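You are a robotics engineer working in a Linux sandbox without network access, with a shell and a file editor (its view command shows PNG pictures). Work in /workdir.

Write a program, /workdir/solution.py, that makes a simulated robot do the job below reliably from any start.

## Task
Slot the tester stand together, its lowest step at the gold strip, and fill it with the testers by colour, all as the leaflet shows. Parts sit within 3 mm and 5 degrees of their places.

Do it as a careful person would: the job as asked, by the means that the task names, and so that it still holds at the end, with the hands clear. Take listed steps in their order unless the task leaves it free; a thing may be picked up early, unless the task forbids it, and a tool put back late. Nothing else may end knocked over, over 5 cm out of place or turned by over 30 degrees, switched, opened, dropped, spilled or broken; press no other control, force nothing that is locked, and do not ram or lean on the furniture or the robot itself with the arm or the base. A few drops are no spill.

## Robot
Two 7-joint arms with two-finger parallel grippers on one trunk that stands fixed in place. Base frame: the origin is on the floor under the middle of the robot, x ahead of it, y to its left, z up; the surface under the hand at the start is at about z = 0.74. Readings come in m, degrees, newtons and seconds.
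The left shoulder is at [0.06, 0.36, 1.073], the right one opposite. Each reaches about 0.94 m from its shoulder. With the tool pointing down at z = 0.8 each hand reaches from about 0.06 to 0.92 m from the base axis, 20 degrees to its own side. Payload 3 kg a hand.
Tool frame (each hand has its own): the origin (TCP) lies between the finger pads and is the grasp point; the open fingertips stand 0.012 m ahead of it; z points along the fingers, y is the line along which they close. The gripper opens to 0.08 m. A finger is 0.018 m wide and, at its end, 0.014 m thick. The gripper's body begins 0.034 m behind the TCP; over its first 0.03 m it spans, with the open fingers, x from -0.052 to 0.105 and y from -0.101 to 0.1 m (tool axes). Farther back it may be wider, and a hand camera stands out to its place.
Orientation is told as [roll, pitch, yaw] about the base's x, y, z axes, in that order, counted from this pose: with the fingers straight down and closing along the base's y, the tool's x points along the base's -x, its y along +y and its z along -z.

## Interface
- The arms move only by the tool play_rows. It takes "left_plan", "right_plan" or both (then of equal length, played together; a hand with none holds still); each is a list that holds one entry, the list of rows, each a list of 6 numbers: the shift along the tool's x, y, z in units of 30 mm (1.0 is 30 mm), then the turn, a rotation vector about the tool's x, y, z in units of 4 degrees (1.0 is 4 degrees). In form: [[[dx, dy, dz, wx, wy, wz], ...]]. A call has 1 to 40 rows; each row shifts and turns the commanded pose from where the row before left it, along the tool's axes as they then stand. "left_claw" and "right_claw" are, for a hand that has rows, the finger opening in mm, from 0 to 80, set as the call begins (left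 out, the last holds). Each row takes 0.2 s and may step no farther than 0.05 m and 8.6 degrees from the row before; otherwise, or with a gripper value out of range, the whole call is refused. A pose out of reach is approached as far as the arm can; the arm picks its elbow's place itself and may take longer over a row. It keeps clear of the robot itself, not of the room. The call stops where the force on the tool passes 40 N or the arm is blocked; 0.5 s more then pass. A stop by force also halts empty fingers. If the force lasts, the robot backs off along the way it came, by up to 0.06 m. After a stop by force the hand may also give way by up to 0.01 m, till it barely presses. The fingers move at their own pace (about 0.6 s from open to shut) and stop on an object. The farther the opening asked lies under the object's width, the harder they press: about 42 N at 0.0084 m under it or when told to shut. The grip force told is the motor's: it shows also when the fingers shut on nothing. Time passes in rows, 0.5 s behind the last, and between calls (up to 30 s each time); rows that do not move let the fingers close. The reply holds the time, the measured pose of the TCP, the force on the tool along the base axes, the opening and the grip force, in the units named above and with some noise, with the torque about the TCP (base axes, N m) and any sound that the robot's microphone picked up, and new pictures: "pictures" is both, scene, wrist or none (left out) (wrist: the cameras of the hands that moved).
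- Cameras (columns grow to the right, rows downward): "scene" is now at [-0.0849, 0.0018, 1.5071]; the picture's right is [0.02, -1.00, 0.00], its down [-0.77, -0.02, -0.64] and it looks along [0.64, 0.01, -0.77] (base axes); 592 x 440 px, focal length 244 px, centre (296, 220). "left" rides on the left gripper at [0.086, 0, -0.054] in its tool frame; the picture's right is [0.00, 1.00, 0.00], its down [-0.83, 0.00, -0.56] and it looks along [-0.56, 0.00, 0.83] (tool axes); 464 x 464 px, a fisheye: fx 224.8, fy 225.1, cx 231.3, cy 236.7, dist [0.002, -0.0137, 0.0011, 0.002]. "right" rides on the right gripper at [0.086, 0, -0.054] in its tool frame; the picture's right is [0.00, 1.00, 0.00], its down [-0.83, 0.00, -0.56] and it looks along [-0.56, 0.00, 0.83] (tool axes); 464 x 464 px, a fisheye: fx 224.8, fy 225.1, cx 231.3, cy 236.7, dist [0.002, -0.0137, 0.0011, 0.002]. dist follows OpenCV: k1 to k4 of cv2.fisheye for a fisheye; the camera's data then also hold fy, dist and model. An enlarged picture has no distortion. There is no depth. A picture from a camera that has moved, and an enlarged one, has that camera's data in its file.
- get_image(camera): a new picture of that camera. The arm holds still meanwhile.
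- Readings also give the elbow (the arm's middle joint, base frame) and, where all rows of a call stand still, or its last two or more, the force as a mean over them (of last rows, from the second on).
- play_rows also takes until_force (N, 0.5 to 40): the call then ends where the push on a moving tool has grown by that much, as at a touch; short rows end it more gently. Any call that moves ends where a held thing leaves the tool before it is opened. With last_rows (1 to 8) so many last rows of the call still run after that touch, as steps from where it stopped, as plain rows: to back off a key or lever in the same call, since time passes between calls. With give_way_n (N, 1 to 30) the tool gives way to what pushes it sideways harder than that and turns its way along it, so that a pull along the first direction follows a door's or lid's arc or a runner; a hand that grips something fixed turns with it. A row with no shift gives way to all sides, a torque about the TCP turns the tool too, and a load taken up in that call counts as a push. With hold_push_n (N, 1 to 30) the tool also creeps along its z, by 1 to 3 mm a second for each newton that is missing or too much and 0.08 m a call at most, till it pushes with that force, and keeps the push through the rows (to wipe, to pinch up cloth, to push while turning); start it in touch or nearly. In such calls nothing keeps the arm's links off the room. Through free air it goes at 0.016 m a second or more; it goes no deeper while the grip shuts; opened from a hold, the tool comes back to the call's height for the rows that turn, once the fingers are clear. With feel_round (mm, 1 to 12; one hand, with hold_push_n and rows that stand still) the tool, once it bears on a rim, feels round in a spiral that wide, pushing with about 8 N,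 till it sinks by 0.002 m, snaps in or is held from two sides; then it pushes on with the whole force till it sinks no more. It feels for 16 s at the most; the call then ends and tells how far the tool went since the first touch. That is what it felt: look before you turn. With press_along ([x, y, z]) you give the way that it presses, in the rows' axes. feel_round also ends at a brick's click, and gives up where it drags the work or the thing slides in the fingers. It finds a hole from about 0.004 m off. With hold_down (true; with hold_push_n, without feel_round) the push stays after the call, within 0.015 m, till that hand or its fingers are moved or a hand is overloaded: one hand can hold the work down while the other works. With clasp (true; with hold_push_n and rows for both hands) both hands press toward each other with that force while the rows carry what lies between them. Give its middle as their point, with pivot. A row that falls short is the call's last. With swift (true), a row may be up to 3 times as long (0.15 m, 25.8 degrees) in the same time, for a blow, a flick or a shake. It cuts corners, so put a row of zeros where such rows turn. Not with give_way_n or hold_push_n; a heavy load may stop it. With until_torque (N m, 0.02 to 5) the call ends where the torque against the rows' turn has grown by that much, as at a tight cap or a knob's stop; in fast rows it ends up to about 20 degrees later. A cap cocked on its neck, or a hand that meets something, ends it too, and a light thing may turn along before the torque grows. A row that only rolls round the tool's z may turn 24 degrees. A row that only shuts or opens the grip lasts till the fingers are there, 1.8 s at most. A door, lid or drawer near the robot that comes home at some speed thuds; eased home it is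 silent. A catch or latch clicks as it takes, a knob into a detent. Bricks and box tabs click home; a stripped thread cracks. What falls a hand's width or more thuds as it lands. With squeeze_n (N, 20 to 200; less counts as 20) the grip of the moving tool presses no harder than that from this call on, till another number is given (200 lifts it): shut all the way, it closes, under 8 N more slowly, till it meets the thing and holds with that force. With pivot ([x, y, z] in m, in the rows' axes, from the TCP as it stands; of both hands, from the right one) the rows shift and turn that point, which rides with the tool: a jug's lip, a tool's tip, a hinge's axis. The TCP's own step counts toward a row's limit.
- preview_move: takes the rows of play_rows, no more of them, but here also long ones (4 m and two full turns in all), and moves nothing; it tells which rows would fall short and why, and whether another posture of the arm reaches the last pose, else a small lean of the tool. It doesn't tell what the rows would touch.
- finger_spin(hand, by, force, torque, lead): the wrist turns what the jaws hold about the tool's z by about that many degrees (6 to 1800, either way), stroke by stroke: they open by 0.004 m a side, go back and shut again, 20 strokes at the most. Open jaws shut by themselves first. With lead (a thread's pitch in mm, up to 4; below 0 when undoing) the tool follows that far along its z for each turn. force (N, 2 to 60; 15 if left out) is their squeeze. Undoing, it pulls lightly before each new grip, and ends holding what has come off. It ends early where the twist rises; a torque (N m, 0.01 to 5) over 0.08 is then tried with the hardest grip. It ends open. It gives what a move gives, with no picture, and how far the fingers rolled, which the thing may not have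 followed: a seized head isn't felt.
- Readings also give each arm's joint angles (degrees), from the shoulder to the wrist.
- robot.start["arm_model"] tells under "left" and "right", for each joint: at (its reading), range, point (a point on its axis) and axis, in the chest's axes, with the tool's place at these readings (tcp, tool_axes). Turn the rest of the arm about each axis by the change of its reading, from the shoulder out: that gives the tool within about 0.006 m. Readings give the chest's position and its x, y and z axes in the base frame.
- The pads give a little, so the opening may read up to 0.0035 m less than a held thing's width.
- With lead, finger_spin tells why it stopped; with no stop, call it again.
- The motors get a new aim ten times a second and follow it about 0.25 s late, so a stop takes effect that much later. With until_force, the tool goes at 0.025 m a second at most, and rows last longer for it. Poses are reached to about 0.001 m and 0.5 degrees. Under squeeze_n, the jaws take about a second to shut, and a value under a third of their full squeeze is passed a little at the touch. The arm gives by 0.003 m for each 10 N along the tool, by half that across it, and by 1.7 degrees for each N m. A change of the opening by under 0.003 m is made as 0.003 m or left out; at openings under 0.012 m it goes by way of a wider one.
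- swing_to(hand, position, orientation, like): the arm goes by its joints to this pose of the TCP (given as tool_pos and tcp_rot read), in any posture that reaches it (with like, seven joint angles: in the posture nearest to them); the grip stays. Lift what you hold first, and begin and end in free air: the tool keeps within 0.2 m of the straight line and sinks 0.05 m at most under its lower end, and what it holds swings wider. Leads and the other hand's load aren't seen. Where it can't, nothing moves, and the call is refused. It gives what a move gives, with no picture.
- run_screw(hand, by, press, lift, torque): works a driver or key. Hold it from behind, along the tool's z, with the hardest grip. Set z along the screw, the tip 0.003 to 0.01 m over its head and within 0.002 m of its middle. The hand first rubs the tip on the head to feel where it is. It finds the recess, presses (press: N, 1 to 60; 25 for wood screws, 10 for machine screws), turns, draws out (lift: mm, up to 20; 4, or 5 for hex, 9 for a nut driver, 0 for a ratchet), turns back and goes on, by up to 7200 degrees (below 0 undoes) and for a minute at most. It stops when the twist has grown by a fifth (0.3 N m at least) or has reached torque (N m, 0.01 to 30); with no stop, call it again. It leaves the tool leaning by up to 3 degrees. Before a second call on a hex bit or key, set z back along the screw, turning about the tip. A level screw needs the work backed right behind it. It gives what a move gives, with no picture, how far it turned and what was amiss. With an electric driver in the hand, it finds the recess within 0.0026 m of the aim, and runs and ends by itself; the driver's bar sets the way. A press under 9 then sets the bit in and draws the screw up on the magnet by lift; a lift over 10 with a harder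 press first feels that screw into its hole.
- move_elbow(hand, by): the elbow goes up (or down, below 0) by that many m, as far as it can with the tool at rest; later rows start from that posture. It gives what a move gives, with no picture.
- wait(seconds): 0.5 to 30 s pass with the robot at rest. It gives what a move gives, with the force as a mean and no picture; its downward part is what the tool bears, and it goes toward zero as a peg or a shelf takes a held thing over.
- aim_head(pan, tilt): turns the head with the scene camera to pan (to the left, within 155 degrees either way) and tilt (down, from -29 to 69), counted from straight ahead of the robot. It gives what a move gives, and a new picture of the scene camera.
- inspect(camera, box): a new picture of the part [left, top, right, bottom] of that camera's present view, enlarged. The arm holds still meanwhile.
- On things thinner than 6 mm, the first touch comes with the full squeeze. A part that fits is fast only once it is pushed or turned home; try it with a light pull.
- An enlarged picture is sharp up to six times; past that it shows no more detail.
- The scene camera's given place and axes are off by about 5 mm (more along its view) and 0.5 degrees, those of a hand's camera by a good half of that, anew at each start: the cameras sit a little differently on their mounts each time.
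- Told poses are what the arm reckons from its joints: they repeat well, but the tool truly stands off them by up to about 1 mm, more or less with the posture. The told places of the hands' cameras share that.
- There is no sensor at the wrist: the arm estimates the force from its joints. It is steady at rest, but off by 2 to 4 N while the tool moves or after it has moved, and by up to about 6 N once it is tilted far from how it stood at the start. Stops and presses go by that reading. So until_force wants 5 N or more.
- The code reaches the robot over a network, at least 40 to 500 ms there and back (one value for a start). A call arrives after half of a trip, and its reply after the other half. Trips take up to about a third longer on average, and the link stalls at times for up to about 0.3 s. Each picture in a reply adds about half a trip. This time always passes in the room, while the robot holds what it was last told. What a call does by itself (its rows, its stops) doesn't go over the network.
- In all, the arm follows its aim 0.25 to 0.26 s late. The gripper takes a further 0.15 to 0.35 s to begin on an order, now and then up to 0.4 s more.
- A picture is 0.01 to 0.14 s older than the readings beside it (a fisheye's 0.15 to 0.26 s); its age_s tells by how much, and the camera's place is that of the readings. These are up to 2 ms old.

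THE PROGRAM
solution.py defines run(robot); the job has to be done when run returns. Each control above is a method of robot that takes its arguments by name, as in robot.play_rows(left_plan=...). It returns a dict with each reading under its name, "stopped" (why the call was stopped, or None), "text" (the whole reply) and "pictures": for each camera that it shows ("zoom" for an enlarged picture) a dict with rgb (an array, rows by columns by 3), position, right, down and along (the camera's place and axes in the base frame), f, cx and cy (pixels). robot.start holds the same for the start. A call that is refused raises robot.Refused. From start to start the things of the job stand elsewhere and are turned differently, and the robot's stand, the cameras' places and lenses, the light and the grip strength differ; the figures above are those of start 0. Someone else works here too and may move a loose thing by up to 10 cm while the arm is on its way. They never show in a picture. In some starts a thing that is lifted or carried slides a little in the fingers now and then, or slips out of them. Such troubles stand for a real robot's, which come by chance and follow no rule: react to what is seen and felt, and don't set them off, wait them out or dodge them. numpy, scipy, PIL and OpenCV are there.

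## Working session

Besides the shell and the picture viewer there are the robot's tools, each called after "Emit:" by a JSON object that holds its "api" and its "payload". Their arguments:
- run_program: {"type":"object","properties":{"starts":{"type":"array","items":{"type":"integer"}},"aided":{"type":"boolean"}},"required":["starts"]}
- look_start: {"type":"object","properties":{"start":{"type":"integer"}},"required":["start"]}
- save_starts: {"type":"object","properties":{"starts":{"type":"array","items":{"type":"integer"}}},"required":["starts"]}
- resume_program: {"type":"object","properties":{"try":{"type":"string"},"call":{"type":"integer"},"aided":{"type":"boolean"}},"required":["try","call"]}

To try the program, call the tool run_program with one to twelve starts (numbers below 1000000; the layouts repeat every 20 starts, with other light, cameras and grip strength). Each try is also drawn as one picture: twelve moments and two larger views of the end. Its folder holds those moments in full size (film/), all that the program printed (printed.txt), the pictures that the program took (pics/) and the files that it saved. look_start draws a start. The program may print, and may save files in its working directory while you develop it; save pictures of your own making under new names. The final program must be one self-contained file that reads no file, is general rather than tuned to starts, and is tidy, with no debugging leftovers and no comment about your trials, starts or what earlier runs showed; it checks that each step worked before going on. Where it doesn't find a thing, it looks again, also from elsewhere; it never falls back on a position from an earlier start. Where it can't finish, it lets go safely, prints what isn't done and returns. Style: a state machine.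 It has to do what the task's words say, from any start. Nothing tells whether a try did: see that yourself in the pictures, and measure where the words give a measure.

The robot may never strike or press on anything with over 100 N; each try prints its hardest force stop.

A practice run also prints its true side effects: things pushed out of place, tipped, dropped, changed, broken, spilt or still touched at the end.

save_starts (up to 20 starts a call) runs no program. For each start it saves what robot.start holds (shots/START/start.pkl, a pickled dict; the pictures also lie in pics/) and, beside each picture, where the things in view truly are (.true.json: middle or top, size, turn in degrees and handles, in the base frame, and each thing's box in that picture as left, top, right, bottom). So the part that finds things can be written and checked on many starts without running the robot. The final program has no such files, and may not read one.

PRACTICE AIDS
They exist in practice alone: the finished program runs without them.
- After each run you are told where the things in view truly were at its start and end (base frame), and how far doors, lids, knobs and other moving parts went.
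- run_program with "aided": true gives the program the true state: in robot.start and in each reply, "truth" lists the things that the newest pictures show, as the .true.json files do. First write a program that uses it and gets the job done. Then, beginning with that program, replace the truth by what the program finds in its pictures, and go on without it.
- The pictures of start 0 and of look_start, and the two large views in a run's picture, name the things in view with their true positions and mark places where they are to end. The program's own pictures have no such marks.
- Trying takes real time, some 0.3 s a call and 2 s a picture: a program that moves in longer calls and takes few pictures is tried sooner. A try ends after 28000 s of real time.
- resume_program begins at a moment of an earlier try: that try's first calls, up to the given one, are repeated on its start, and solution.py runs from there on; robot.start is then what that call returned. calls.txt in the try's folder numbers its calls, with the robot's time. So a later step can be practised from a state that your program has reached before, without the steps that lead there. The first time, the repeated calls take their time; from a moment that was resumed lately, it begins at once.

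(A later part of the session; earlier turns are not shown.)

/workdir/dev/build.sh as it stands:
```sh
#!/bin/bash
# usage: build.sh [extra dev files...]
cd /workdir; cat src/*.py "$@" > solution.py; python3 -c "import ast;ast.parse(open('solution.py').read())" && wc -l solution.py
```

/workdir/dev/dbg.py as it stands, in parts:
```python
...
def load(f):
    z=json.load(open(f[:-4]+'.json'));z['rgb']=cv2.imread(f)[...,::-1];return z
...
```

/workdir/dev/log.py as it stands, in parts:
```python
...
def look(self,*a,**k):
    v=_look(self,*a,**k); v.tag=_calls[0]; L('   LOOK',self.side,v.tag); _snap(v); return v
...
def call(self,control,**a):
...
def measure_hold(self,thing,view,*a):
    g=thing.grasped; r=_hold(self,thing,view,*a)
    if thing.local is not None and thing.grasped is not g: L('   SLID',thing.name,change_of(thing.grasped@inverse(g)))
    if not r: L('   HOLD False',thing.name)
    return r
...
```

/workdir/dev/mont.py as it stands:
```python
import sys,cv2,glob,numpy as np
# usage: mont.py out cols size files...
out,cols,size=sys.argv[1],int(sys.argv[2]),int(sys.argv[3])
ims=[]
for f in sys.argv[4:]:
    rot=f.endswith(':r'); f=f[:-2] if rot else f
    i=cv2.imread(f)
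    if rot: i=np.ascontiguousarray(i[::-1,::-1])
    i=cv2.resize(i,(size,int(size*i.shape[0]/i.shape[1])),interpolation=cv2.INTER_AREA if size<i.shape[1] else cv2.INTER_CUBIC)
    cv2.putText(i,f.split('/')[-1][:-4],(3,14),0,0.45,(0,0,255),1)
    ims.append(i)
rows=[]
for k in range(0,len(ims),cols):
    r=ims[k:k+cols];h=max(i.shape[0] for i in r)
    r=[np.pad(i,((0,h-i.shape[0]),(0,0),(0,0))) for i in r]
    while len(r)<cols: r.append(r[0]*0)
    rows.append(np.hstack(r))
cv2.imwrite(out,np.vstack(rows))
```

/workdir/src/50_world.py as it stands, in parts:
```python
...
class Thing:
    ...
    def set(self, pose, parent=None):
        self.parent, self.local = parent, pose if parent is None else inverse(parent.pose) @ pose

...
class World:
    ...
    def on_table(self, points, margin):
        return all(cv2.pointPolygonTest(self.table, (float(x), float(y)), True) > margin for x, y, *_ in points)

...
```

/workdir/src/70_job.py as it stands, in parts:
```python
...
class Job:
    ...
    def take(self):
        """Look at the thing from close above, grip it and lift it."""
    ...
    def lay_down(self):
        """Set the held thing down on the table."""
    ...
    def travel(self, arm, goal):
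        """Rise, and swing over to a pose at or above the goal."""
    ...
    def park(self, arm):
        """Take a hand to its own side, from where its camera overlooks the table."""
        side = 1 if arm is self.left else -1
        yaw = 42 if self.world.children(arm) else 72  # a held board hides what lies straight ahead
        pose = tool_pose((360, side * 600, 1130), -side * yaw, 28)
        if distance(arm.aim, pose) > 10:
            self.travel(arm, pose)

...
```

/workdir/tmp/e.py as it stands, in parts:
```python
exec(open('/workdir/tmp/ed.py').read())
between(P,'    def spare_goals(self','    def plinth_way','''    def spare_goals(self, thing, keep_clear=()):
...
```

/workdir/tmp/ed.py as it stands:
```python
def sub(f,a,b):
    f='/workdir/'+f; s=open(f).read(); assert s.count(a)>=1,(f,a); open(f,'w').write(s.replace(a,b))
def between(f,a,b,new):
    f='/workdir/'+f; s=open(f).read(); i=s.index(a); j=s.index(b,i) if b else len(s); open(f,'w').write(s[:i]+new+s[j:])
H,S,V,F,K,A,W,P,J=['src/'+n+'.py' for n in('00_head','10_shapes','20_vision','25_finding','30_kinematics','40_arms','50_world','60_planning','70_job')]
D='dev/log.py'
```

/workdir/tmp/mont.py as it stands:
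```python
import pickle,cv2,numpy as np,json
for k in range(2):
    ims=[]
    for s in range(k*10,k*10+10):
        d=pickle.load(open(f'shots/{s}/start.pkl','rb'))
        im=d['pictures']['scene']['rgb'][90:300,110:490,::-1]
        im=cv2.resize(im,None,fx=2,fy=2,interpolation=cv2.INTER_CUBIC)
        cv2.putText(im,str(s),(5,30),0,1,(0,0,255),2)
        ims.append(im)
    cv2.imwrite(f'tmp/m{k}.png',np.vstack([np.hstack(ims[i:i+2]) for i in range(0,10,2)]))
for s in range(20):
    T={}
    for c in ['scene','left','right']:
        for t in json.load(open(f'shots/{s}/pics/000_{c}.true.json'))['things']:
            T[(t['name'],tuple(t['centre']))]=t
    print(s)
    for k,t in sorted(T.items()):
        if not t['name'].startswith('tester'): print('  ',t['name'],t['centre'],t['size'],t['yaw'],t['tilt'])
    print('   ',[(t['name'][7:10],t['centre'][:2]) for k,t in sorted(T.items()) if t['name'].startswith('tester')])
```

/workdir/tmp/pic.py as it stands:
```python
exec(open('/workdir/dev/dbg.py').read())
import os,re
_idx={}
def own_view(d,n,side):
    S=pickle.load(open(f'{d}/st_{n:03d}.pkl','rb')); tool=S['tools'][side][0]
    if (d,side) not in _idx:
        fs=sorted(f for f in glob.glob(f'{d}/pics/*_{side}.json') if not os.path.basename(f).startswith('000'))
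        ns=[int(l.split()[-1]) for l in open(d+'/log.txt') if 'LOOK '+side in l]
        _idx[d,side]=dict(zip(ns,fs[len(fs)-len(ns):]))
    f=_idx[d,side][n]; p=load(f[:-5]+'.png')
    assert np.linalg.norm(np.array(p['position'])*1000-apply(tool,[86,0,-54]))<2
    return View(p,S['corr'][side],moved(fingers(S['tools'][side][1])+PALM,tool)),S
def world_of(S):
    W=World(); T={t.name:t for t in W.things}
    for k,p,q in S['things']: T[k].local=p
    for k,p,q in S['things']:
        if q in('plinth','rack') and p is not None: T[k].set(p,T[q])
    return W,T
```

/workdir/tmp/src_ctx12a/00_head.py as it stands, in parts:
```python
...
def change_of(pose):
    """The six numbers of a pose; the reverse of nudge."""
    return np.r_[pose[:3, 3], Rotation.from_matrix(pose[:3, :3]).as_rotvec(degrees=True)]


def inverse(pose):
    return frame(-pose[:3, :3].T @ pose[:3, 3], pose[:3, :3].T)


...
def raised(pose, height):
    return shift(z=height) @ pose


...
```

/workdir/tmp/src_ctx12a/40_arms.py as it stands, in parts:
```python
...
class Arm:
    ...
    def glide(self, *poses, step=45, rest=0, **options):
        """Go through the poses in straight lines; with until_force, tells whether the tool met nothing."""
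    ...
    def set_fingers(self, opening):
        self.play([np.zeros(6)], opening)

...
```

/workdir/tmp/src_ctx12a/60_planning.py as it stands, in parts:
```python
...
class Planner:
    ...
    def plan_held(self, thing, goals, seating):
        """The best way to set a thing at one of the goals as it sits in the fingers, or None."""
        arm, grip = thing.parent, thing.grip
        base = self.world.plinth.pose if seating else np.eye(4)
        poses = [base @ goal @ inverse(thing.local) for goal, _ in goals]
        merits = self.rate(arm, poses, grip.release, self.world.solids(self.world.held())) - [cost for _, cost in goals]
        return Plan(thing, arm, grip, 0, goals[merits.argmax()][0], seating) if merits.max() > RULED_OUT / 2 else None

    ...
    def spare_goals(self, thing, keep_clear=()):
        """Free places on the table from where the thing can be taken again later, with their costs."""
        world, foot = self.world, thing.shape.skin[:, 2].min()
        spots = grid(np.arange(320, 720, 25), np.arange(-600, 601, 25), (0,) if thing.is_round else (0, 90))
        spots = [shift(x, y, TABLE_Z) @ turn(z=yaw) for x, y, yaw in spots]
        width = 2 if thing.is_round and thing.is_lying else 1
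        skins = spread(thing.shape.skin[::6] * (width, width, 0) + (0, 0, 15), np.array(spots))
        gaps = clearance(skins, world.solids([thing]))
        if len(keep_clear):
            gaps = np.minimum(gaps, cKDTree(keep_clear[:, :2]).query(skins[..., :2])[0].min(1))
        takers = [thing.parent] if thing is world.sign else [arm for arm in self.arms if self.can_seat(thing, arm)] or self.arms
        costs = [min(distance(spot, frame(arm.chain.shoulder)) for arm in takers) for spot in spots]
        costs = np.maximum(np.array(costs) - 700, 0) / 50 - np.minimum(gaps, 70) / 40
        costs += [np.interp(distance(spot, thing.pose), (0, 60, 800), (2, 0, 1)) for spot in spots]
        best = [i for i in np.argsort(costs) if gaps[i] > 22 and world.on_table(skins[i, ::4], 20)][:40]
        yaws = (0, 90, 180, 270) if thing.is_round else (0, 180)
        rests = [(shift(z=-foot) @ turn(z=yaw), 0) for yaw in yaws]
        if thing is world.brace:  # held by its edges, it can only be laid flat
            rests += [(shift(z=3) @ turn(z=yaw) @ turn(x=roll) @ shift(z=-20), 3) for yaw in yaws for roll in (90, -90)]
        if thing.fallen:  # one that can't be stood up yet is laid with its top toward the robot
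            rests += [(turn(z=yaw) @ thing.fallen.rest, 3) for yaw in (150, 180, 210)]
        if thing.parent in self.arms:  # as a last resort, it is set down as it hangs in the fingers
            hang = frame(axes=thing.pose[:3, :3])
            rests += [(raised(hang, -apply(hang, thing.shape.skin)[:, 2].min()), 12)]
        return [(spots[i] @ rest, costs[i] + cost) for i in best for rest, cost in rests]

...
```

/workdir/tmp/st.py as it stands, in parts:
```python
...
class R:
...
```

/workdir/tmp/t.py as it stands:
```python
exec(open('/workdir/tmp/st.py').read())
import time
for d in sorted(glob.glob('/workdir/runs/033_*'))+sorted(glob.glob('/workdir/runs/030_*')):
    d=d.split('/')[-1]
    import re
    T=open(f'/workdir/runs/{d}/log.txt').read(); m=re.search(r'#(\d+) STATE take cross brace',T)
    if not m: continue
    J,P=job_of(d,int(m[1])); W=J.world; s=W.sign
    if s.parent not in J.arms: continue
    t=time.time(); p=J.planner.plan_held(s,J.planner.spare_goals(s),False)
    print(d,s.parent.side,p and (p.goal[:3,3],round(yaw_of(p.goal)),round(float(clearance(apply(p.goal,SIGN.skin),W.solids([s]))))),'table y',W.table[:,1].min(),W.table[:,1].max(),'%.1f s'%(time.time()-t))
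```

```bash
cd /workdir && ls runs/038_start204/ov_17* runs/038_start214/ov_22* runs/038_start214/ov_23* runs/038_start218/ov_17* runs/038_start218/ov_18* | tr '\n' ' '; sed -n '/#168 STATE search/,/#177 STATE look_for/p' runs/038_start204/log.txt | grep -v "pr 5 \|pr 1 " | cut -c1-150; sed -n '/#221 STATE search/,/#231 STATE look_for/p' runs/038_start214/log.txt | grep -v "pr 5 \|pr 1 " | cut -c1-150;  sed -n '/#172 STATE take/,/#200 STATE/p' runs/038_start218/log.txt | grep -v "pr 5 \|pr 1 \|pr 8 " | cut -c1-170 | head -70
```

```text
runs/038_start204/ov_172.jpg runs/038_start204/ov_174.jpg runs/038_start204/ov_177.jpg runs/038_start214/ov_225.jpg runs/038_start214/ov_227.jpg runs/038_start214/ov_231.jpg runs/038_start218/ov_172.jpg runs/038_start218/ov_174.jpg runs/038_start218/ov_178.jpg runs/038_start218/ov_180.jpg runs/038_start218/ov_183.jpg runs/038_start218/ov_185.jpg 291.6 #168 STATE search
292.4 #169     play_ l 1  [ 359.9  600.3 1129.8] [ -0.2 -28.  -42. ] F [1.4 1.2 0.5] gap 5.8  
293.3 #170     play_ r 1  [ 567.    16.9 1015.4] [-0.1 -0.2 25.2] F [-1.5 -0.3  0.5] gap 0.0  
295.2 #171     swing r 0  [ 611.9   72.9 1005.6] [  0.   10.2 -20.1] F [-1.8  1.8  0.7] gap 0.0  
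296.3 #172     play_ r 2  [ 611.9   72.8 1005.7] [  0.   10.1 -20. ] F [-1.8  1.8  0.7] gap 0.0  
296.3 #172    LOOK right 172
299.7 #173     swing r 0  [ 592.4 -114.5 1006.1] [-0.1  9.8 82.9] F [-2.3  2.   0.9] gap 0.0  
300.8 #174     play_ r 2  [ 592.3 -114.2 1005.9] [-0.1  9.8 82.8] F [-2.3  1.9  1. ] gap 0.0  
300.8 #174    LOOK right 174
303.9 #175     swing r 0  [ 360.2 -600.1 1130.4] [ -0.2 -28.   71.9] F [-1.4  1.1  1.5] gap 0.0  
305.1 #177    SIDE scene 177 f 1085
305.1 #177       fit group19 pr 3 d [ 0.9 -1.   0.2 -0.   0.  -0.1] q 0.78 1359 1.0
305.1 #177       fit BOTTLE_SHELF pr 1.5 d [ 0.3 -1.2 -1.7  2.3  0.1  0. ] q 0.32 1003 2.6
305.1 #177       fit BOTTLE_SHELF pr 3 d [ 0.1 -0.5 -6.2  5.6 -0.2  0.1] q 0.35 1001 2.6
305.1 #177    SEATED middle shelf q 0.32 h -0.4
305.1 #177       fit BOTTLE_SHELF pr 8 d [ 11.2   1.3 -11.4  11.6   2.6   2.7] q 0.31 666 1.6
305.1 #177       fit BOTTLE_SHELF pr 8 d [-5.6  0.3  5.5 -0.5  0.4  0.1] q 0.31 1048 2.7
305.1 #177       fit BOTTLE_SHELF pr 8 d [ -2.5  -1.5 -24.3  -0.9  -0.2  -0.1] q 0.39 1007 2.6
305.1 #177       fit BOTTLE_SHELF pr 8 d [11.7  7.4  8.7 -3.8 -0.6 -0.3] q 0.32 1046 2.7
305.1 #177       fit BOTTLE_SHELF pr 8 d [ 15.   -1.5 -13.   -1.    0.2   0.5] q 0.31 1053 2.7
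305.1 #177       fit BOTTLE_SHELF pr 8 d [-4.7 -2.8  4.8  2.2 -0.3  0.1] q 0.26 1071 2.8
305.1 #177       fit BOTTLE_SHELF pr 8 d [ 0.6  8.9 -9.5  1.4 -0.9 -1.5] q 0.32 1081 2.8
305.1 #177    DROPPED middle shelf False 
305.1 #177 STATE look_for 
455.9 #221 STATE search
456.9 #222     play_ l 1  [ 712.8  110.4 1009.7] [ 0.   0.1 31.9] F [0.8 0.6 0.1] gap 0.0  
458.0 #223     play_ r 1  [ 360.3 -600.  1130. ] [ -0.2 -28.   42.2] F [ 1.8 -0.1 -0.9] gap 5.6  
459.5 #224     swing l 0  [ 728.7  238.6 1005.7] [-0.2 10.  47.8] F [ 0.4 -0.7  0.1] gap 0.0  
460.8 #225     play_ l 2  [ 728.6  238.3 1005.8] [ 0.  10.  47.8] F [0.1 0.  1.4] gap 0.0  
460.8 #225    LOOK left 225
464.9 #226     swing l 0  [ 677.9   -5.3 1006. ] [ -0.1  10.1 -89.2] F [ 1.8 -0.4  0.7] gap 0.0  
466.2 #227     play_ l 2  [ 677.9   -5.2 1006.1] [ -0.1  10.  -89. ] F [ 1.7 -0.5  0.6] gap 0.0  
466.2 #227    LOOK left 227
469.5 #228     swing l 0  [ 618.3  421.1 1101.3] [-11.   -6.8 -79.3] F [-1.1  0.6 -0.5] gap 0.0  
471.8 #229     swing l 0  [ 360.1  598.9 1130. ] [  0.  -28.  -72.1] F [ 1.  -0.5  0. ] gap 0.0  
473.2 #231    SIDE scene 231 f 1053
473.2 #231       fit group20 pr 3 d [-0.3 -1.6  1.1 -0.   0.   0.3] q 0.83 1533 1.0
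473.2 #231       fit BOTTLE_SHELF pr 1.5 d [ 0.4 -3.5 -2.2  0.   0.3  0.5] q 0.21 775 2.0
473.2 #231       fit BOTTLE_SHELF pr 3 d [ 0.5 -3.9 -8.4 -1.   0.4  0.5] q 0.21 771 2.0
473.2 #231    SEATED top shelf q 0.21 h -1.5
473.2 #231       fit BOTTLE_SHELF pr 8 d [ 0.7 -0.3  2.   6.3  1.9  0.3] q 0.19 664 1.6
473.2 #231       fit BOTTLE_SHELF pr 8 d [-2.5 -1.5  5.7  5.1  1.5  0.3] q 0.19 696 1.7
473.2 #231       fit BOTTLE_SHELF pr 8 d [-0.4  0.3  1.4  3.4 -3.5 -0.1] q 0.20 694 1.7
473.2 #231       fit BOTTLE_SHELF pr 8 d [-0.3 -3.8 -3.4  0.  -3.5 -3.3] q 0.17 651 1.6
473.2 #231       fit BOTTLE_SHELF pr 8 d [ 6.7 -2.4  9.6 10.6  4.2  0.9] q 0.20 867 2.1
473.2 #231       fit BOTTLE_SHELF pr 8 d [-5.  -1.4 11.3 -7.1  0.3 -4.9] q 0.36 819 2.1
473.2 #231       fit BOTTLE_SHELF pr 8 d [-1.7 -8.1  8.5 -4.6 -0.9 -1. ] q 0.33 879 2.2
473.2 #231       fit BOTTLE_SHELF pr 8 d [ -1.9 -17.3 -16.   -0.4  -0.1   0.1] q 0.95 747 1.9
473.2 #231       fit BOTTLE_SHELF pr 8 d [ 2.6 -4.3 16.   2.4  1.  -1.2] q 0.44 889 2.2
473.2 #231       fit BOTTLE_SHELF pr 8 d [-0.8  5.2 -6.6 -2.1 -0.6 -0.6] q 0.44 879 2.2
473.2 #231       fit BOTTLE_SHELF pr 8 d [-10.9  -5.7  -7.    2.1  -0.5   0.6] q 0.38 912 2.3
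473.2 #231    DROPPED top shelf False 
473.2 #231 STATE look_for 
274.0 #172 STATE take middle shelf left turn 180 grip [0] seating True
286.6 #173     swing l 0  [535.7 267.3 860.3] [ -5.4  -6.7 -37.7] F [-0.2 -0.3  0.4] gap 0.0  
288.1 #174     play_ l 3 {'left_claw': 35.0} [535.7 267.3 860. ] [ -5.4  -6.7 -37.2] F [ 0.  -1.   1.3] gap 34.9  
288.1 #174    LOOK left 174
288.1 #174       fit group1 pr 5.0 d [ 0.3  0.3 -0.  -0.   0.   0.3] q 0.49 380 1.0
288.1 #174       fit group1 pr 16 d [ 0.3  0.3 -0.  -0.   0.   0.3] q 0.49 380 1.0
288.1 #174    find middle shelf False   near
288.1 #174       fit group1 pr 5.0 d [-0.6  0.8 -0.  -0.   0.  -0. ] q 0.79 264 0.7
288.1 #174       fit SPRAY pr 5.0 d [1.5 1.7 0.  0.  0.  0. ] q 0.90 164 1.0
288.1 #174       fit DROPPER pr 5.0 d [ 2.  -2.1 -0.   0.   0.   0. ] q 0.63 41 0.2
288.1 #174       fit DROPPER pr 5.0 d [ 1.4  1.5 -0.   0.   0.  -0. ] q 0.77 111 0.6
288.1 #174       fit POT pr 5.0 d [ 0.7 -1.6 -0.   0.   0.   0. ] q 0.76 85 0.8
288.1 #174 STATE failed middle shelf
288.1 #174 STATE choose
288.1 #174 STATE search
290.0 #175     play_ l 4  [ 535.3  266.8 1010.6] [ -5.3  -6.8 -37.2] F [ 0.8 -0.3  1. ] gap 34.9  
290.8 #176     play_ r 1  [ 360.  -599.8 1129.9] [  0.1 -28.2  41.8] F [-3.4 -0.2 -0.7] gap 5.8  
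293.6 #177     swing l 0  [ 547.4  396.8 1005.9] [-0.1  9.9 61.9] F [-0.4 -0.2  0.8] gap 34.9  
294.5 #178     play_ l 2  [ 547.7  396.3 1005.9] [-0.1  9.9 61.7] F [-0.3 -0.2  0.7] gap 34.9  
294.5 #178    LOOK left 178
297.6 #179     swing l 0  [ 539.4  130.1 1005.3] [ -0.1  10.  -83.5] F [ 0.4  0.1 -0.1] gap 34.9  
298.6 #180     play_ l 2  [ 539.4  130.3 1005.3] [ -0.1  10.  -83.3] F [0.5 0.2 0.1] gap 34.9  
298.6 #180    LOOK left 180
301.6 #181     swing l 0  [ 359.7  600.4 1130.2] [ -0.1 -28.  -72. ] F [-1.1  0.7  1.6] gap 34.9  
302.6 #183    SIDE scene 183 f 1000
302.6 #183       fit group19 pr 3 d [-0.1 -2.2  0.6 -0.  -0.1 -0.2] q 0.77 1418 1.0
302.6 #183       fit BOTTLE_SHELF pr 1.5 d [-0.4 -2.4  0.8 -1.4 -0.1  0.1] q 0.30 899 2.2
302.6 #183       fit BOTTLE_SHELF pr 3 d [-0.7 -7.4 -3.4  3.   0.3  0.3] q 0.35 892 2.2
302.6 #183    SEATED middle shelf q 0.30 h 1.8
302.6 #183    DROPPED middle shelf True [536.1 265.3 756.7  -6.7   2.9  52.2]
302.6 #183 STATE choose
302.6 #183 STATE take middle shelf left turn 180 grip [1] seating True
314.7 #184     swing l 0  [566.6 306.5 859.8] [ -5.3  -4.4 -37.3] F [ 0.9 -0.6  1.7] gap 34.9  
315.9 #185     play_ l 3 {'left_claw': 35.0} [566.7 306.4 859.7] [ -5.4  -4.4 -37.4] F [ 0.5 -0.5  1.6] gap 34.9  
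315.9 #185    LOOK left 185
315.9 #185       fit group1 pr 5.0 d [-0.3 -0.   0.  -0.  -0.   0.3] q 0.54 379 1.0
315.9 #185       fit group1 pr 16 d [-0.3 -0.   0.  -0.  -0.   0.3] q 0.54 379 1.0
315.9 #185       fit group1 pr 5.0 d [ 0.3 -0.6  0.  -0.  -0.   0. ] q 0.96 212 0.5
315.9 #185       fit SPRAY pr 5.0 d [-0.2 -1.   0.  -0.  -0.   0. ] q 0.79 164 1.0
315.9 #185       fit DROPPER pr 5.0 d [ 1.   0.7 -0.  -0.   0.   0. ] q 0.65 125 0.7
315.9 #185       fit POT pr 5.0 d [-0.6 -0.6  0.   0.   0.  -0. ] q 0.84 76 0.7
317.9 #186     play_ l 4  [566.4 310.9 804.9] [ -5.4  -4.4 -37.4] F [0.  1.  2.1] gap 34.9  
320.1 #187     play_ l 1 {'until_force': 10} [567.1 307.3 774.7] [ -5.4  -4.4 -37.4] F [-1.4  1.3  2.3] gap 34.9 STOP the force on the tool changed by as much as was aske
321.0 #188     play_ l 2  [565.2 306.5 859.1] [ -5.3  -4.5 -37.4] F [0.  1.2 0.2] gap 34.9  
321.0 #188 STATE failed middle shelf
321.0 #188 STATE choose
321.0 #188 STATE take middle shelf left turn 180 grip [0] seating True
322.2 #189     swing l 0  [535.7 267.  860.2] [ -5.3  -4.5 -37.3] F [-0.3  0.8  0.8] gap 34.9  
323.3 #190     play_ l 3 {'left_claw': 35.0} [535.9 267.  860. ] [ -5.4  -4.4 -37.4] F [-0.6  0.8  1.1] gap 34.9  
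323.3 #190    LOOK left 190
323.3 #190       fit group1 pr 5.0 d [-0.6  0.7 -0.  -0.   0.   0.2] q 0.45 378 1.0
323.3 #190       fit group1 pr 16 d [-0.6  0.7 -0.  -0.   0.   0.2] q 0.46 378 1.0
323.3 #190    find middle shelf False   near
323.3 #190       fit group1 pr 5.0 d [ 0.   0.4 -0.  -0.   0.  -0. ] q 0.80 259 0.6
323.3 #190       fit SPRAY pr 5.0 d [ 0.4  0.8 -0.   0.   0.   0. ] q 0.87 164 1.0
323.3 #190       fit DROPPER pr 5.0 d [ 2.2 -2.4 -0.  -0.  -0.   0. ] q 0.71 51 0.3
323.3 #190       fit DROPPER pr 5.0 d [ 1.7  1.2 -0.   0.   0.  -0. ] q 0.69 137 0.7
323.3 #190    find orange dropper False   near
323.3 #190       fit POT pr 5.0 d [ 0.4 -0.3 -0.  -0.  -0.   0. ] q 0.85 91 0.8
323.3 #190 STATE failed middle shelf
323.3 #190 STATE choose
323.3 #190 STATE search
325.4 #191     play_ l 4  [ 535.8  267.7 1009.6] [ -5.3  -4.4 -37.4] F [-0.8  1.1  0.6] gap 34.9  
326.2 #192     play_ r 1  [ 359.9 -599.8 1129.9] [  0.1 -28.2  41.8] F [-1.1  0.3 -0.5] gap 5.8  
328.9 #193     swing l 0  [ 548.   396.6 1005.7] [-0.1 10.1 62. ] F [-0.3  0.9  0.3] gap 34.9  
329.9 #194     play_ l 2  [ 548.   396.3 1005.7] [-0.1 10.1 61.8] F [-0.4  0.8  0.2] gap 34.9  
329.9 #194    LOOK left 194
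333.0 #195     swing l 0  [ 539.3  130.4 1005.6] [ -0.1  10.  -83.6] F [ 0.8 -0.1  0.4] gap 34.9  
334.0 #196     play_ l 2  [ 539.4  130.6 1005.7] [  0.   10.  -83.5] F [1.  0.  0.4] gap 34.9  
334.0 #196    LOOK left 196
```

```bash
cd /workdir && cat > tmp/t3.py <<'EOF'
exec(open('/workdir/tmp/pic.py').read())
out=[]
for d,n,s in (('038_start204',172,'right'),('038_start204',174,'right'),('038_start214',225,'left'),('038_start214',227,'left'),('038_start218',178,'left'),('038_start218',174,'left')):
    v,S=own_view('/workdir/runs/'+d,n,s); f=f'/workdir/tmp/v_{d[-3:]}_{n}.png'; cv2.imwrite(f,(v.rgb[...,::-1]*255).astype(np.uint8)); out.append(f)
print(' '.join(out))
EOF
python3 dev/mont.py tmp/m.png 3 520 $(python3 tmp/t3.py)
```

```text
(no output)
```

View /workdir/tmp/m.png

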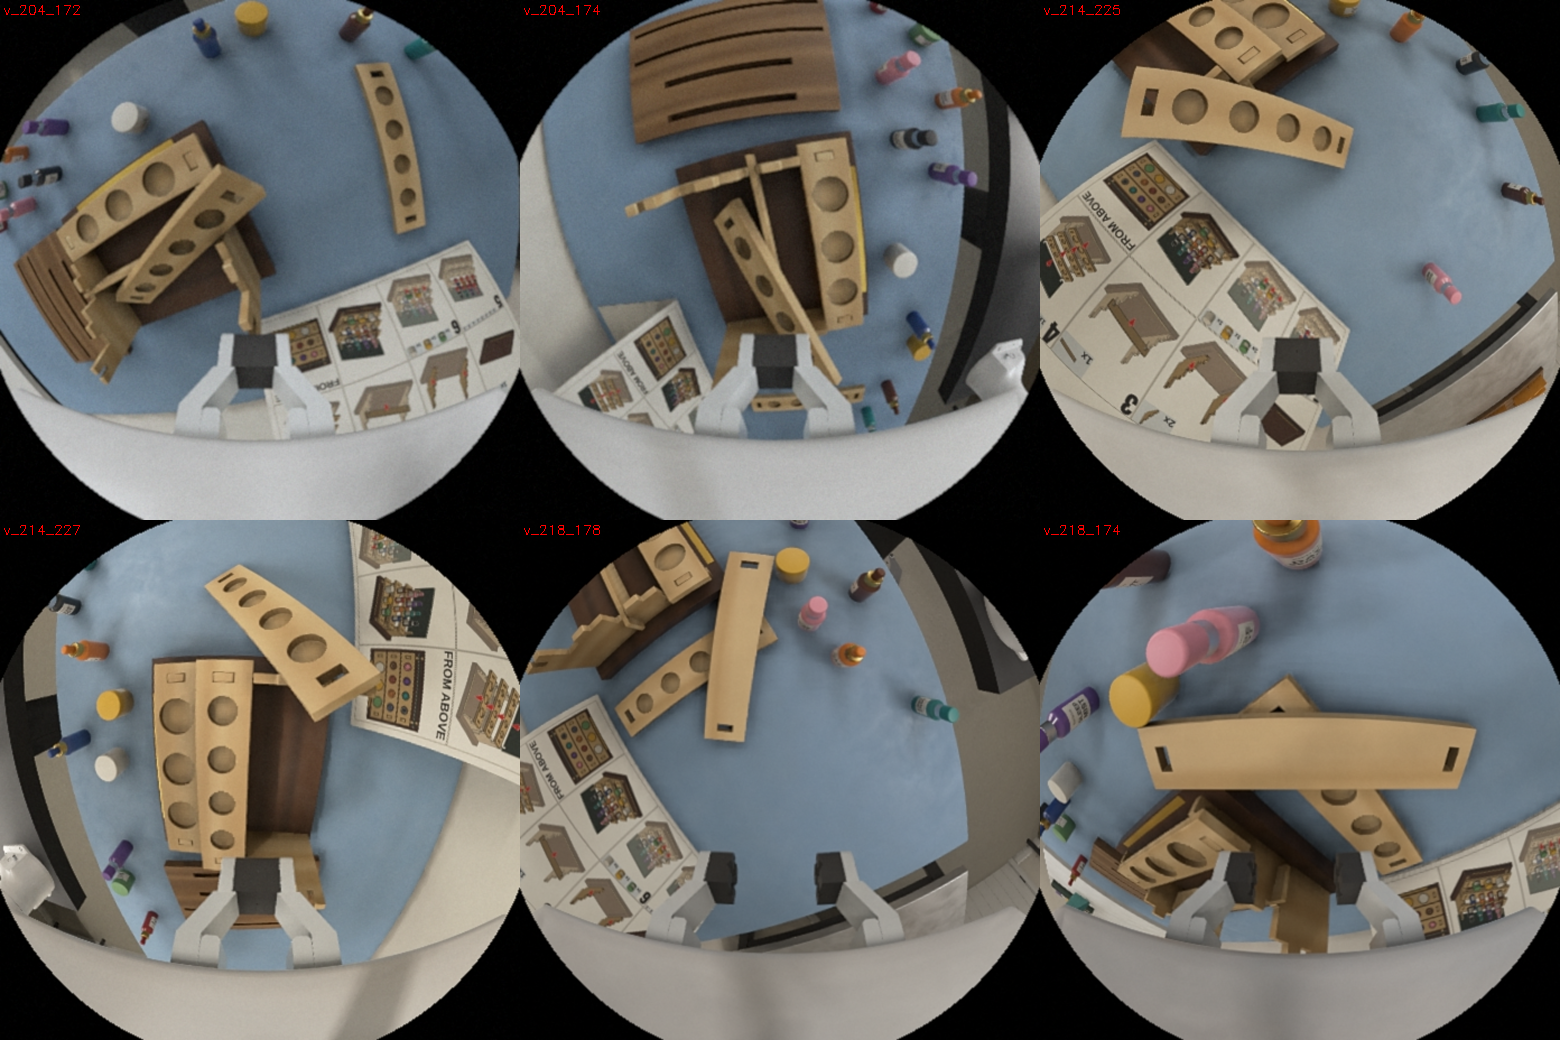

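```bash
cd /workdir && cat > dev/stand.py <<'EOF'

# DEV: stand the sign on the table again and again
def dev_setup(J):
    W=J.world; s=W.sign; R=J.link.robot
    def tell(tag):
        r=R.get_image(camera='scene'); t=[x for x in r['truth'] if x['name']=='header sign'] if isinstance(r['truth'],list) else [x for x in r['truth']['things'] if x['name']=='header sign']
        print(tag,[(np.round(np.array(x['centre'])*1000,1).tolist(),x['yaw']) for x in t]); return t
    def choose():
        for k in range(4):
            J.plan=J.planner.plan(s,[J.right],[]); J.take()
            if s.parent is not J.right: print('not taken'); return None
            plan=J.plan=J.planner.plan_held(s,J.planner.spare_goals(s),False); arm=J.right
            J.travel(arm, raised(plan.goal, s.depth + 40) @ inverse(s.local))
            W.measure_hold(s, [arm.look()]); print('goal',change_of(plan.goal),'local',change_of(s.local@s.grip.tool))
            arm.glide(*[raised(plan.goal, s.depth + height) @ inverse(s.local) for height in (40, 6)], step=30)
            arm.glide(raised(plan.goal, -4) @ inverse(s.local), until_force=9); print('held at',change_of(s.pose)); tell('touch')
            arm.set_fingers(plan.grip.release); tell('open'); J.link.call('wait',seconds=1); tell('open+1')
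            s.set(plan.goal)
            arm.glide(raised(arm.aim, 55), step=20); tell('risen'); J.link.call('wait',seconds=2); tell('risen+2')
            J.park(arm); t=tell('parked')
            if t and t[0]['centre'][2]<0.78: return None
        return None
    J.choose=choose
EOF
dev/build.sh dev/log.py dev/stand.py; python3 -c "
import pickle;S=pickle.load(open('runs/038_start215/st_111.pkl','rb'));print(str(S['truth'])[:500])"
```

```text
2166 solution.py
[{'name': 'stand plinth', 'centre': [0.504, -0.08, 0.753], 'size': [0.27, 0.224, 0.026], 'yaw': 2.0, 'tilt': 0, 'foot_top_z': [0.74, 0.766]}, {'name': 'stepped cheek', 'centre': [0.396, -0.079, 0.826], 'size': [0.204, 0.009, 0.149], 'yaw': 92.0, 'tilt': 0, 'foot_top_z': [0.752, 0.901]}, {'name': 'stepped cheek', 'centre': [0.612, -0.072, 0.826], 'size': [0.204, 0.009, 0.149], 'yaw': 92.0, 'tilt': 0, 'foot_top_z': [0.752, 0.901]}, {'name': 'cross brace', 'centre': [0.504, -0.07, 0.797], 'size': [
```

Emit:
{"api": "run_program", "payload": {"starts": [215,218], "aided": true}}

```text
start 215: the program crashed; ended at 57 s after 22 calls; force stops 0; side effects: none; picture: runs/039_start215/film.png
truly, at the start (base frame, m): stand plinth middle [0.504, -0.08, 0.753], turned 2.0 degrees; stepped cheek middle [0.505, -0.282, 0.82], turned -17.0 degrees; stepped cheek middle [0.49, -0.329, 0.82], turned -17.0 degrees; cross brace middle [0.476, -0.377, 0.766], turned -17.0 degrees; header sign middle [0.461, -0.425, 0.801], turned -17.0 degrees; tester pot middle [0.253, -0.436, 0.76], turned -91.0 degrees; tester pot middle [0.346, 0.42, 0.76], turned -59.0 degrees; tester pot middle [0.309, -0.031, 0.76], turned -87.0 degrees; pot shelf middle [0.468, 0.262, 0.746], turned 0.0 degrees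; tester dropper middle [0.242, 0.158, 0.784], turned -177.0 degrees; tester dropper middle [0.234, -0.135, 0.784], turned 7.0 degrees; tester dropper middle [0.315, 0.054, 0.784], turned 140.0 degrees; tester dropper middle [0.481, 0.084, 0.784], turned -7.0 degrees; bottle shelf middle [0.485, 0.17, 0.746], turned 0.0 degrees; tester spray middle [0.311, -0.147, 0.784], turned 138.0 degrees; tester spray middle [0.242, -0.274, 0.784], turned -106.0 degrees
truly, at the end (base frame, m): stand plinth middle [0.504, -0.08, 0.753], turned 2.0 degrees; stepped cheek middle [0.505, -0.282, 0.82], turned -17.0 degrees; stepped cheek middle [0.49, -0.329, 0.82], turned -17.0 degrees; cross brace middle [0.476, -0.377, 0.766], turned -17.0 degrees; header sign middle [0.461, -0.425, 0.801], turned -17.0 degrees; tester pot middle [0.253, -0.436, 0.76], turned -91.0 degrees; tester pot middle [0.346, 0.42, 0.76], turned -59.0 degrees; tester pot middle [0.309, -0.031, 0.76], turned -87.0 degrees; pot shelf middle [0.468, 0.262, 0.746], turned 0.0 degrees; tester dropper middle [0.242, 0.158, 0.784], turned -177.0 degrees; tester dropper middle [0.234, -0.135, 0.784], turned 7.0 degrees; tester dropper middle [0.315, 0.054, 0.784], turned 140.0 degrees; tester dropper middle [0.481, 0.084, 0.784], turned -7.0 degrees; bottle shelf middle [0.485, 0.17, 0.746], turned 0.0 degrees; tester spray middle [0.311, -0.147, 0.784], turned 138.0 degrees; tester spray middle [0.242, -0.274, 0.784], turned -106.0 degrees
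Traceback (most recent call last):
  File "solution.py", line 2141, in run
    try: _J[0].run()
         ~~~~~~~~~^^
  File "solution.py", line 1597, in run
    state = state()
  File "solution.py", line 2153, in choose
    J.plan=J.planner.plan(s,[J.right],[]); J.take()
                                           ~~~~~~^^
  File "solution.py", line 2129, in g
    r=f(self,*a,**k); _flush()
  File "solution.py", line 1734, in take
    arm, thing = plan.arm, plan.thing
                 ^^^^^^^^
AttributeError: 'NoneType' object has no attribute 'arm'

start 218: the program ran to its end; ended at 104 s after 62 calls; force stops 0; side effects: none; picture: runs/039_start218/film.png
truly, at the start (base frame, m): stand plinth middle [0.611, 0.053, 0.753], turned -91.0 degrees; stepped cheek middle [0.599, -0.161, 0.82], turned 5.0 degrees; stepped cheek middle [0.603, -0.211, 0.82], turned 5.0 degrees; cross brace middle [0.607, -0.261, 0.766], turned 5.0 degrees; header sign middle [0.611, -0.31, 0.801], turned 5.0 degrees; tester pot middle [0.379, -0.019, 0.76], turned -38.0 degrees; tester pot middle [0.425, 0.202, 0.76], turned -33.0 degrees; tester pot middle [0.393, -0.205, 0.76], turned -125.0 degrees; pot shelf middle [0.603, 0.349, 0.746], turned 2.0 degrees; tester dropper middle [0.359, 0.268, 0.784], turned 36.0 degrees; tester dropper middle [0.458, -0.38, 0.784], turned 132.0 degrees; tester dropper middle [0.425, 0.341, 0.784], turned 88.0 degrees; tester dropper middle [0.374, -0.113, 0.784], turned 41.0 degrees; bottle shelf middle [0.613, 0.259, 0.746], turned 0.0 degrees; tester spray middle [0.441, 0.28, 0.784], turned 103.0 degrees; tester spray middle [0.37, 0.127, 0.784], turned 140.0 degrees
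truly, at the end (base frame, m): stand plinth middle [0.611, 0.053, 0.753], turned -91.0 degrees; stepped cheek middle [0.599, -0.161, 0.82], turned 5.0 degrees; stepped cheek middle [0.603, -0.211, 0.82], turned 5.0 degrees; cross brace middle [0.607, -0.261, 0.766], turned 5.0 degrees; header sign middle [0.646, -0.531, 0.743], turned 0.0 degrees; tester pot middle [0.379, -0.019, 0.76], turned -38.0 degrees; tester pot middle [0.425, 0.202, 0.76], turned -33.0 degrees; tester pot middle [0.393, -0.205, 0.76], turned -125.0 degrees; pot shelf middle [0.603, 0.349, 0.746], turned 2.0 degrees; tester dropper middle [0.359, 0.268, 0.784], turned 36.0 degrees; tester dropper middle [0.458, -0.38, 0.784], turned 132.0 degrees; tester dropper middle [0.425, 0.341, 0.784], turned 88.0 degrees; tester dropper middle [0.374, -0.113, 0.784], turned 41.0 degrees; bottle shelf middle [0.613, 0.259, 0.746], turned 0.0 degrees; tester spray middle [0.441, 0.28, 0.784], turned 103.0 degrees; tester spray middle [0.37, 0.127, 0.784], turned 140.0 degrees
goal [ 670. -425.  740.    0.    0.    0.] local [-0.6  0.8  0.5  0.1  0.3  0.2]
held at [ 670.7 -425.2  739.8   -0.1   -0.2    0.2]
touch [([671.0, -426.0, 795.0], 0.0)]
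open [([671.0, -423.0, 795.0], 1.0)]
open+1 [([671.0, -423.0, 795.0], 1.0)]
risen [([671.0, -426.0, 795.0], 1.0)]
risen+2 [([671.0, -426.0, 795.0], 1.0)]
parked [([671.0, -426.0, 795.0], 1.0)]
goal [ 645. -475.  740.    0.    0.    0.] local [-1.   0.7  0.8  0.1  0.1  0.2]
held at [ 645.  -475.6  739.7    0.    -0.2   -0.3]
touch [([646.0, -476.0, 795.0], 0.0)]
open [([646.0, -479.0, 795.0], 0.0)]
open+1 [([646.0, -479.0, 795.0], 0.0)]
risen [([646.0, -484.0, 795.0], 0.0)]
risen+2 [([646.0, -531.0, 743.0], 0.0)]
parked [([646.0, -531.0, 743.0], 0.0)]
```

```bash
cd /workdir && sed -i 's/arm.set_fingers(plan.grip.release); tell(.open.)/arm.set_fingers(plan.grip.width+3); print("gap",arm.gap); tell("open")/; s/for k in range(4)/for k in range(6)/' dev/stand.py && dev/build.sh dev/log.py dev/stand.py
```

```text
2166 solution.py
```

Emit:
{"api": "run_program", "payload": {"starts": [218], "aided": true}}

```text
start 218: the program crashed; ended at 93 s after 51 calls; force stops 0; side effects: none; picture: runs/040_start218/film.png
truly, at the start (base frame, m): stand plinth middle [0.611, 0.053, 0.753], turned -91.0 degrees; stepped cheek middle [0.599, -0.161, 0.82], turned 5.0 degrees; stepped cheek middle [0.603, -0.211, 0.82], turned 5.0 degrees; cross brace middle [0.607, -0.261, 0.766], turned 5.0 degrees; header sign middle [0.611, -0.31, 0.801], turned 5.0 degrees; tester pot middle [0.379, -0.019, 0.76], turned -38.0 degrees; tester pot middle [0.425, 0.202, 0.76], turned -33.0 degrees; tester pot middle [0.393, -0.205, 0.76], turned -125.0 degrees; pot shelf middle [0.603, 0.349, 0.746], turned 2.0 degrees; tester dropper middle [0.359, 0.268, 0.784], turned 36.0 degrees; tester dropper middle [0.458, -0.38, 0.784], turned 132.0 degrees; tester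 dropper middle [0.425, 0.341, 0.784], turned 88.0 degrees; tester dropper middle [0.374, -0.113, 0.784], turned 41.0 degrees; bottle shelf middle [0.613, 0.259, 0.746], turned 0.0 degrees; tester spray middle [0.441, 0.28, 0.784], turned 103.0 degrees; tester spray middle [0.37, 0.127, 0.784], turned 140.0 degrees
truly, at the end (base frame, m): stand plinth middle [0.611, 0.053, 0.753], turned -91.0 degrees; stepped cheek middle [0.599, -0.161, 0.82], turned 5.0 degrees; stepped cheek middle [0.603, -0.211, 0.82], turned 5.0 degrees; cross brace middle [0.607, -0.261, 0.766], turned 5.0 degrees; header sign middle [0.664, -0.49, 0.743], turned 8.0 degrees; tester pot middle [0.379, -0.019, 0.76], turned -38.0 degrees; tester pot middle [0.425, 0.202, 0.76], turned -33.0 degrees; tester pot middle [0.393, -0.205, 0.76], turned -125.0 degrees; pot shelf middle [0.603, 0.349, 0.746], turned 2.0 degrees; tester dropper middle [0.359, 0.268, 0.784], turned 36.0 degrees; tester dropper middle [0.458, -0.38, 0.784], turned 132.0 degrees; tester dropper middle [0.425, 0.341, 0.784], turned 88.0 degrees; tester dropper middle [0.374, -0.113, 0.784], turned 41.0 degrees; bottle shelf middle [0.613, 0.259, 0.746], turned 0.0 degrees; tester spray middle [0.441, 0.28, 0.784], turned 103.0 degrees; tester spray middle [0.37, 0.127, 0.784], turned 140.0 degrees
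goal [ 670. -425.  740.    0.    0.    0.] local [-0.4  0.9  0.5  0.1 -0.1  0.3]
held at [ 670.9 -425.5  739.6    0.1   -0.     0.1]
touch [([672.0, -426.0, 795.0], 0.0)]
gap 9.5
open [([671.0, -426.0, 795.0], 0.0)]
open+1 [([671.0, -426.0, 795.0], 0.0)]
risen [([671.0, -426.0, 795.0], 0.0)]
risen+2 [([671.0, -426.0, 795.0], 0.0)]
parked [([671.0, -426.0, 795.0], 0.0)]
Traceback (most recent call last):
  File "solution.py", line 2141, in run
    try: _J[0].run()
         ~~~~~~~~~^^
  File "solution.py", line 1597, in run
    state = state()
  File "solution.py", line 2153, in choose
    J.plan=J.planner.plan(s,[J.right],[]); J.take()
                                           ~~~~~~^^
  File "solution.py", line 2129, in g
    r=f(self,*a,**k); _flush()
  File "solution.py", line 1739, in take
    if not world.track_around(hover[:3, 3], view, thing.parent or thing):
           ~~~~~~~~~~~~~~~~~~^^^^^^^^^^^^^^^^^^^^^^^^^^^^^^^^^^^^^^^^^^^
  File "solution.py", line 1311, in track_around
    shown = self.track(target, view)
  File "solution.py", line 1279, in track
    fit = self.measure(thing, [view])
  File "solution.py", line 1167, in measure
    if thing.is_round:
       ^^^^^^^^^^^^^^
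AttributeError: 'Arm' object has no attribute 'is_round'
```

```bash
cd /workdir && tail -n 45 runs/040_start218/log.txt | grep -v "^ *File\|^    " | cut -c1-190 | head -40
```

```text
 67.1 #30     play_ r 2 {'until_force': 9} [ 615.3 -426.6  828.9] [  0.1 -19.9   0.4] F [-1.   0.4  1.1] gap 5.8 STOP the force on the tool changed by as much as was asked 
 68.4 #31     play_ r 1 {'right_claw': 9.0} [ 614.3 -426.3  829. ] [  0.1 -19.9   0.4] F [-1.1  0.9  0.9] gap 9.5  
 71.2 #33     play_ r 3  [ 614.  -425.6  883.6] [  0.  -19.9   0.4] F [-1.7  0.5  0.1] gap 9.5  
 77.3 #35     swing r 0  [ 359.6 -600.1 1130.4] [  0. -28.  72.] F [-1.  -0.9  0.2] gap 9.5  
 77.3 #35 STATE take header sign right turn 0 grip [0] seating False
 80.8 #36     swing r 0  [ 614.8 -424.4  899.7] [ -0.1 -20.1  -0.1] F [ 0.1 -0.5  0.3] gap 9.5  
 81.9 #37     play_ r 3 {'right_claw': 24.0} [ 614.7 -425.1  880.6] [ -0.1 -20.1  -0.1] F [0.1 0.4 0.8] gap 23.6  
 81.9 #37    LOOK right 37
 81.9 #37       fit group1 pr 5.0 d [-1.2  0.3 -0.  -0.  -0.   0.3] q 0.99 180 0.9
 81.9 #37       fit group18 pr 5.0 d [-0.4  1.5 -0.   0.   0.  -0.1] q 0.82 418 0.4
 81.9 #37       fit DROPPER pr 5.0 d [0. 0. 0. 0. 0. 0.] q 0.00 0 0.0
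 83.1 #38     play_ r 2  [ 614.2 -424.8  865.1] [ -0.1 -20.1   0.5] F [-1.2  0.5  1. ] gap 23.6  
 85.1 #39     play_ r 1 {'until_force': 10} [ 613.5 -424.6  828.5] [ -0.1 -20.1   0.4] F [-0.3  0.9  2.1] gap 23.6  
 86.2 #40     play_ r 1 {'right_claw': 0.0} [ 613.6 -424.7  828.6] [ -0.2 -20.1   0.4] F [-0.4  0.5  2.2] gap 5.8  
 87.4 #41     play_ r 3  [ 613.6 -425.4  854.8] [ -0.1 -20.1   0.4] F [-2.   0.7  2.8] gap 5.6  
 89.0 #42     swing r 0  [ 593.4 -470.3  901. ] [ -0.1 -20.5   0. ] F [-1.3  1.3  1.3] gap 0.0 STOP the held thing left the tool stopped (right hand): the held thing left the tool; the comma
 89.0 #42 STATE recover
 90.5 #43 STATE failed header sign
 90.5 #43 STATE take header sign right turn 0 grip [0] seating False
 91.5 #44     swing r 0  [ 593.3 -469.9  952.9] [ -0.1 -20.4   0.1] F [-1.4  1.6 -1.1] gap 0.0  
 93.0 #45     play_ r 3 {'right_claw': 24.0} [ 593.5 -469.9  953. ] [ -0.1 -20.4   0.1] F [-1.4  1.6 -0.9] gap 23.9  
 93.0 #45    LOOK right 45
 93.0 #45 Traceback (most recent call last):
AttributeError: 'Arm' object has no attribute 'is_round'
```

```bash
cd /workdir && cat > tmp/e1.py <<'EOF'
exec(open('/workdir/tmp/ed.py').read())
sub(J,"""        arm.set_fingers(plan.grip.release)
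        thing.set(plan.goal)
""","""        arm.set_fingers(plan.grip.width + 3 if thing is self.world.sign else plan.grip.release)  # it tips over if it can lean
        thing.set(plan.goal)
""")
sub(P,"""world.on_table(skins[i, ::4], 20)]""","""world.on_table(skins[i, ::4], 20 if thing.is_round else 70)]""")
EOF
python3 tmp/e1.py; python3 tmp/t.py | head -24 | cut -c1-80
cat > dev/stand.py <<'EOF'

# DEV: stand the sign on the table again and again
def dev_setup(J):
    W=J.world; s=W.sign; R=J.link.robot
    def tell(tag):
        r=R.get_image(camera='scene'); t=[x for x in r['truth'] if x['name']=='header sign']
        print(tag,[(np.round(np.array(x['centre'])*1000,1).tolist(),x['yaw']) for x in t]); return t
    def choose():
        for k in range(6):
            J.plan=J.planner.plan(s,[J.right],[])
            if not J.plan: return None
            J.take()
            if s.parent is not J.right: print('not taken'); return None
            plan=J.plan=J.planner.plan_held(s,J.planner.spare_goals(s),False); arm=J.right
            J.lay_down(); J.park(arm); t=tell('parked')
            if t and t[0]['centre'][2]<0.78: return None
        return None
    J.choose=choose; J.recover=lambda: None
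EOF
dev/build.sh dev/log.py dev/stand.py
```

```text
033_start145 left (array([545., 600., 740.]), 0, 200) table y -674.0 726.0 0.4 s
033_start155 left (array([470., 525., 740.]), 180, 200) table y -726.0 670.0 0.4
033_start158 right (array([ 670., -425.,  740.]), 0, 200) table y -630.0 774.0 0
033_start300 left (array([570., 600., 740.]), 0, 73) table y -674.0 718.0 0.4 s
033_start301 left (array([470., 600., 740.]), -90, 200) table y -570.0 826.0 0.3
033_start302 left (array([595., 575., 740.]), 0, 85) table y -694.0 722.0 0.4 s
033_start303 right (array([ 645., -450.,  740.]), 0, 200) table y -610.0 782.0 0
033_start304 left (array([620., 500., 740.]), 0, 200) table y -770.0 618.0 0.3 s
033_start305 left (array([545., 600., 740.]), 0, 200) table y -678.0 706.0 0.3 s
033_start306 left (array([570., 600., 740.]), 0, 200) table y -730.0 678.0 0.5 s
033_start307 left (array([545., 575., 740.]), -90, 50) table y -646.0 774.0 0.3 
033_start308 left (array([620., 575., 740.]), 0, 200) table y -726.0 682.0 0.4 s
030_start141 left (array([470., 600., 740.]), -90, 200) table y -582.0 830.0 0.4
030_start142 left (array([595., 575., 740.]), 0, 83) table y -694.0 710.0 0.4 s
030_start143 right (array([ 645., -450.,  740.]), 0, 200) table y -630.0 782.0 0
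030_start144 left (array([620., 500., 740.]), 0, 200) table y -794.0 642.0 0.3 s
030_start145 left (array([545., 600., 740.]), 0, 200) table y -674.0 726.0 0.4 s
030_start147 left (array([545., 575., 740.]), -90, 51) table y -638.0 782.0 0.3 
030_start148 left (array([620., 575., 740.]), 0, 200) table y -742.0 674.0 0.4 s
030_start152 left (array([620., 500., 740.]), 0, 200) table y -722.0 666.0 0.3 s
030_start155 left (array([470., 525., 740.]), 180, 76) table y -726.0 670.0 0.5 
030_start157 left (array([595., 575., 740.]), 0, 200) table y -722.0 678.0 0.3 s
030_start158 right (array([ 670., -425.,  740.]), 0, 200) table y -630.0 774.0 0
030_start166 left (array([570., 575., 740.]), 0, 200) table y -742.0 662.0 0.5 s
2161 solution.py
```

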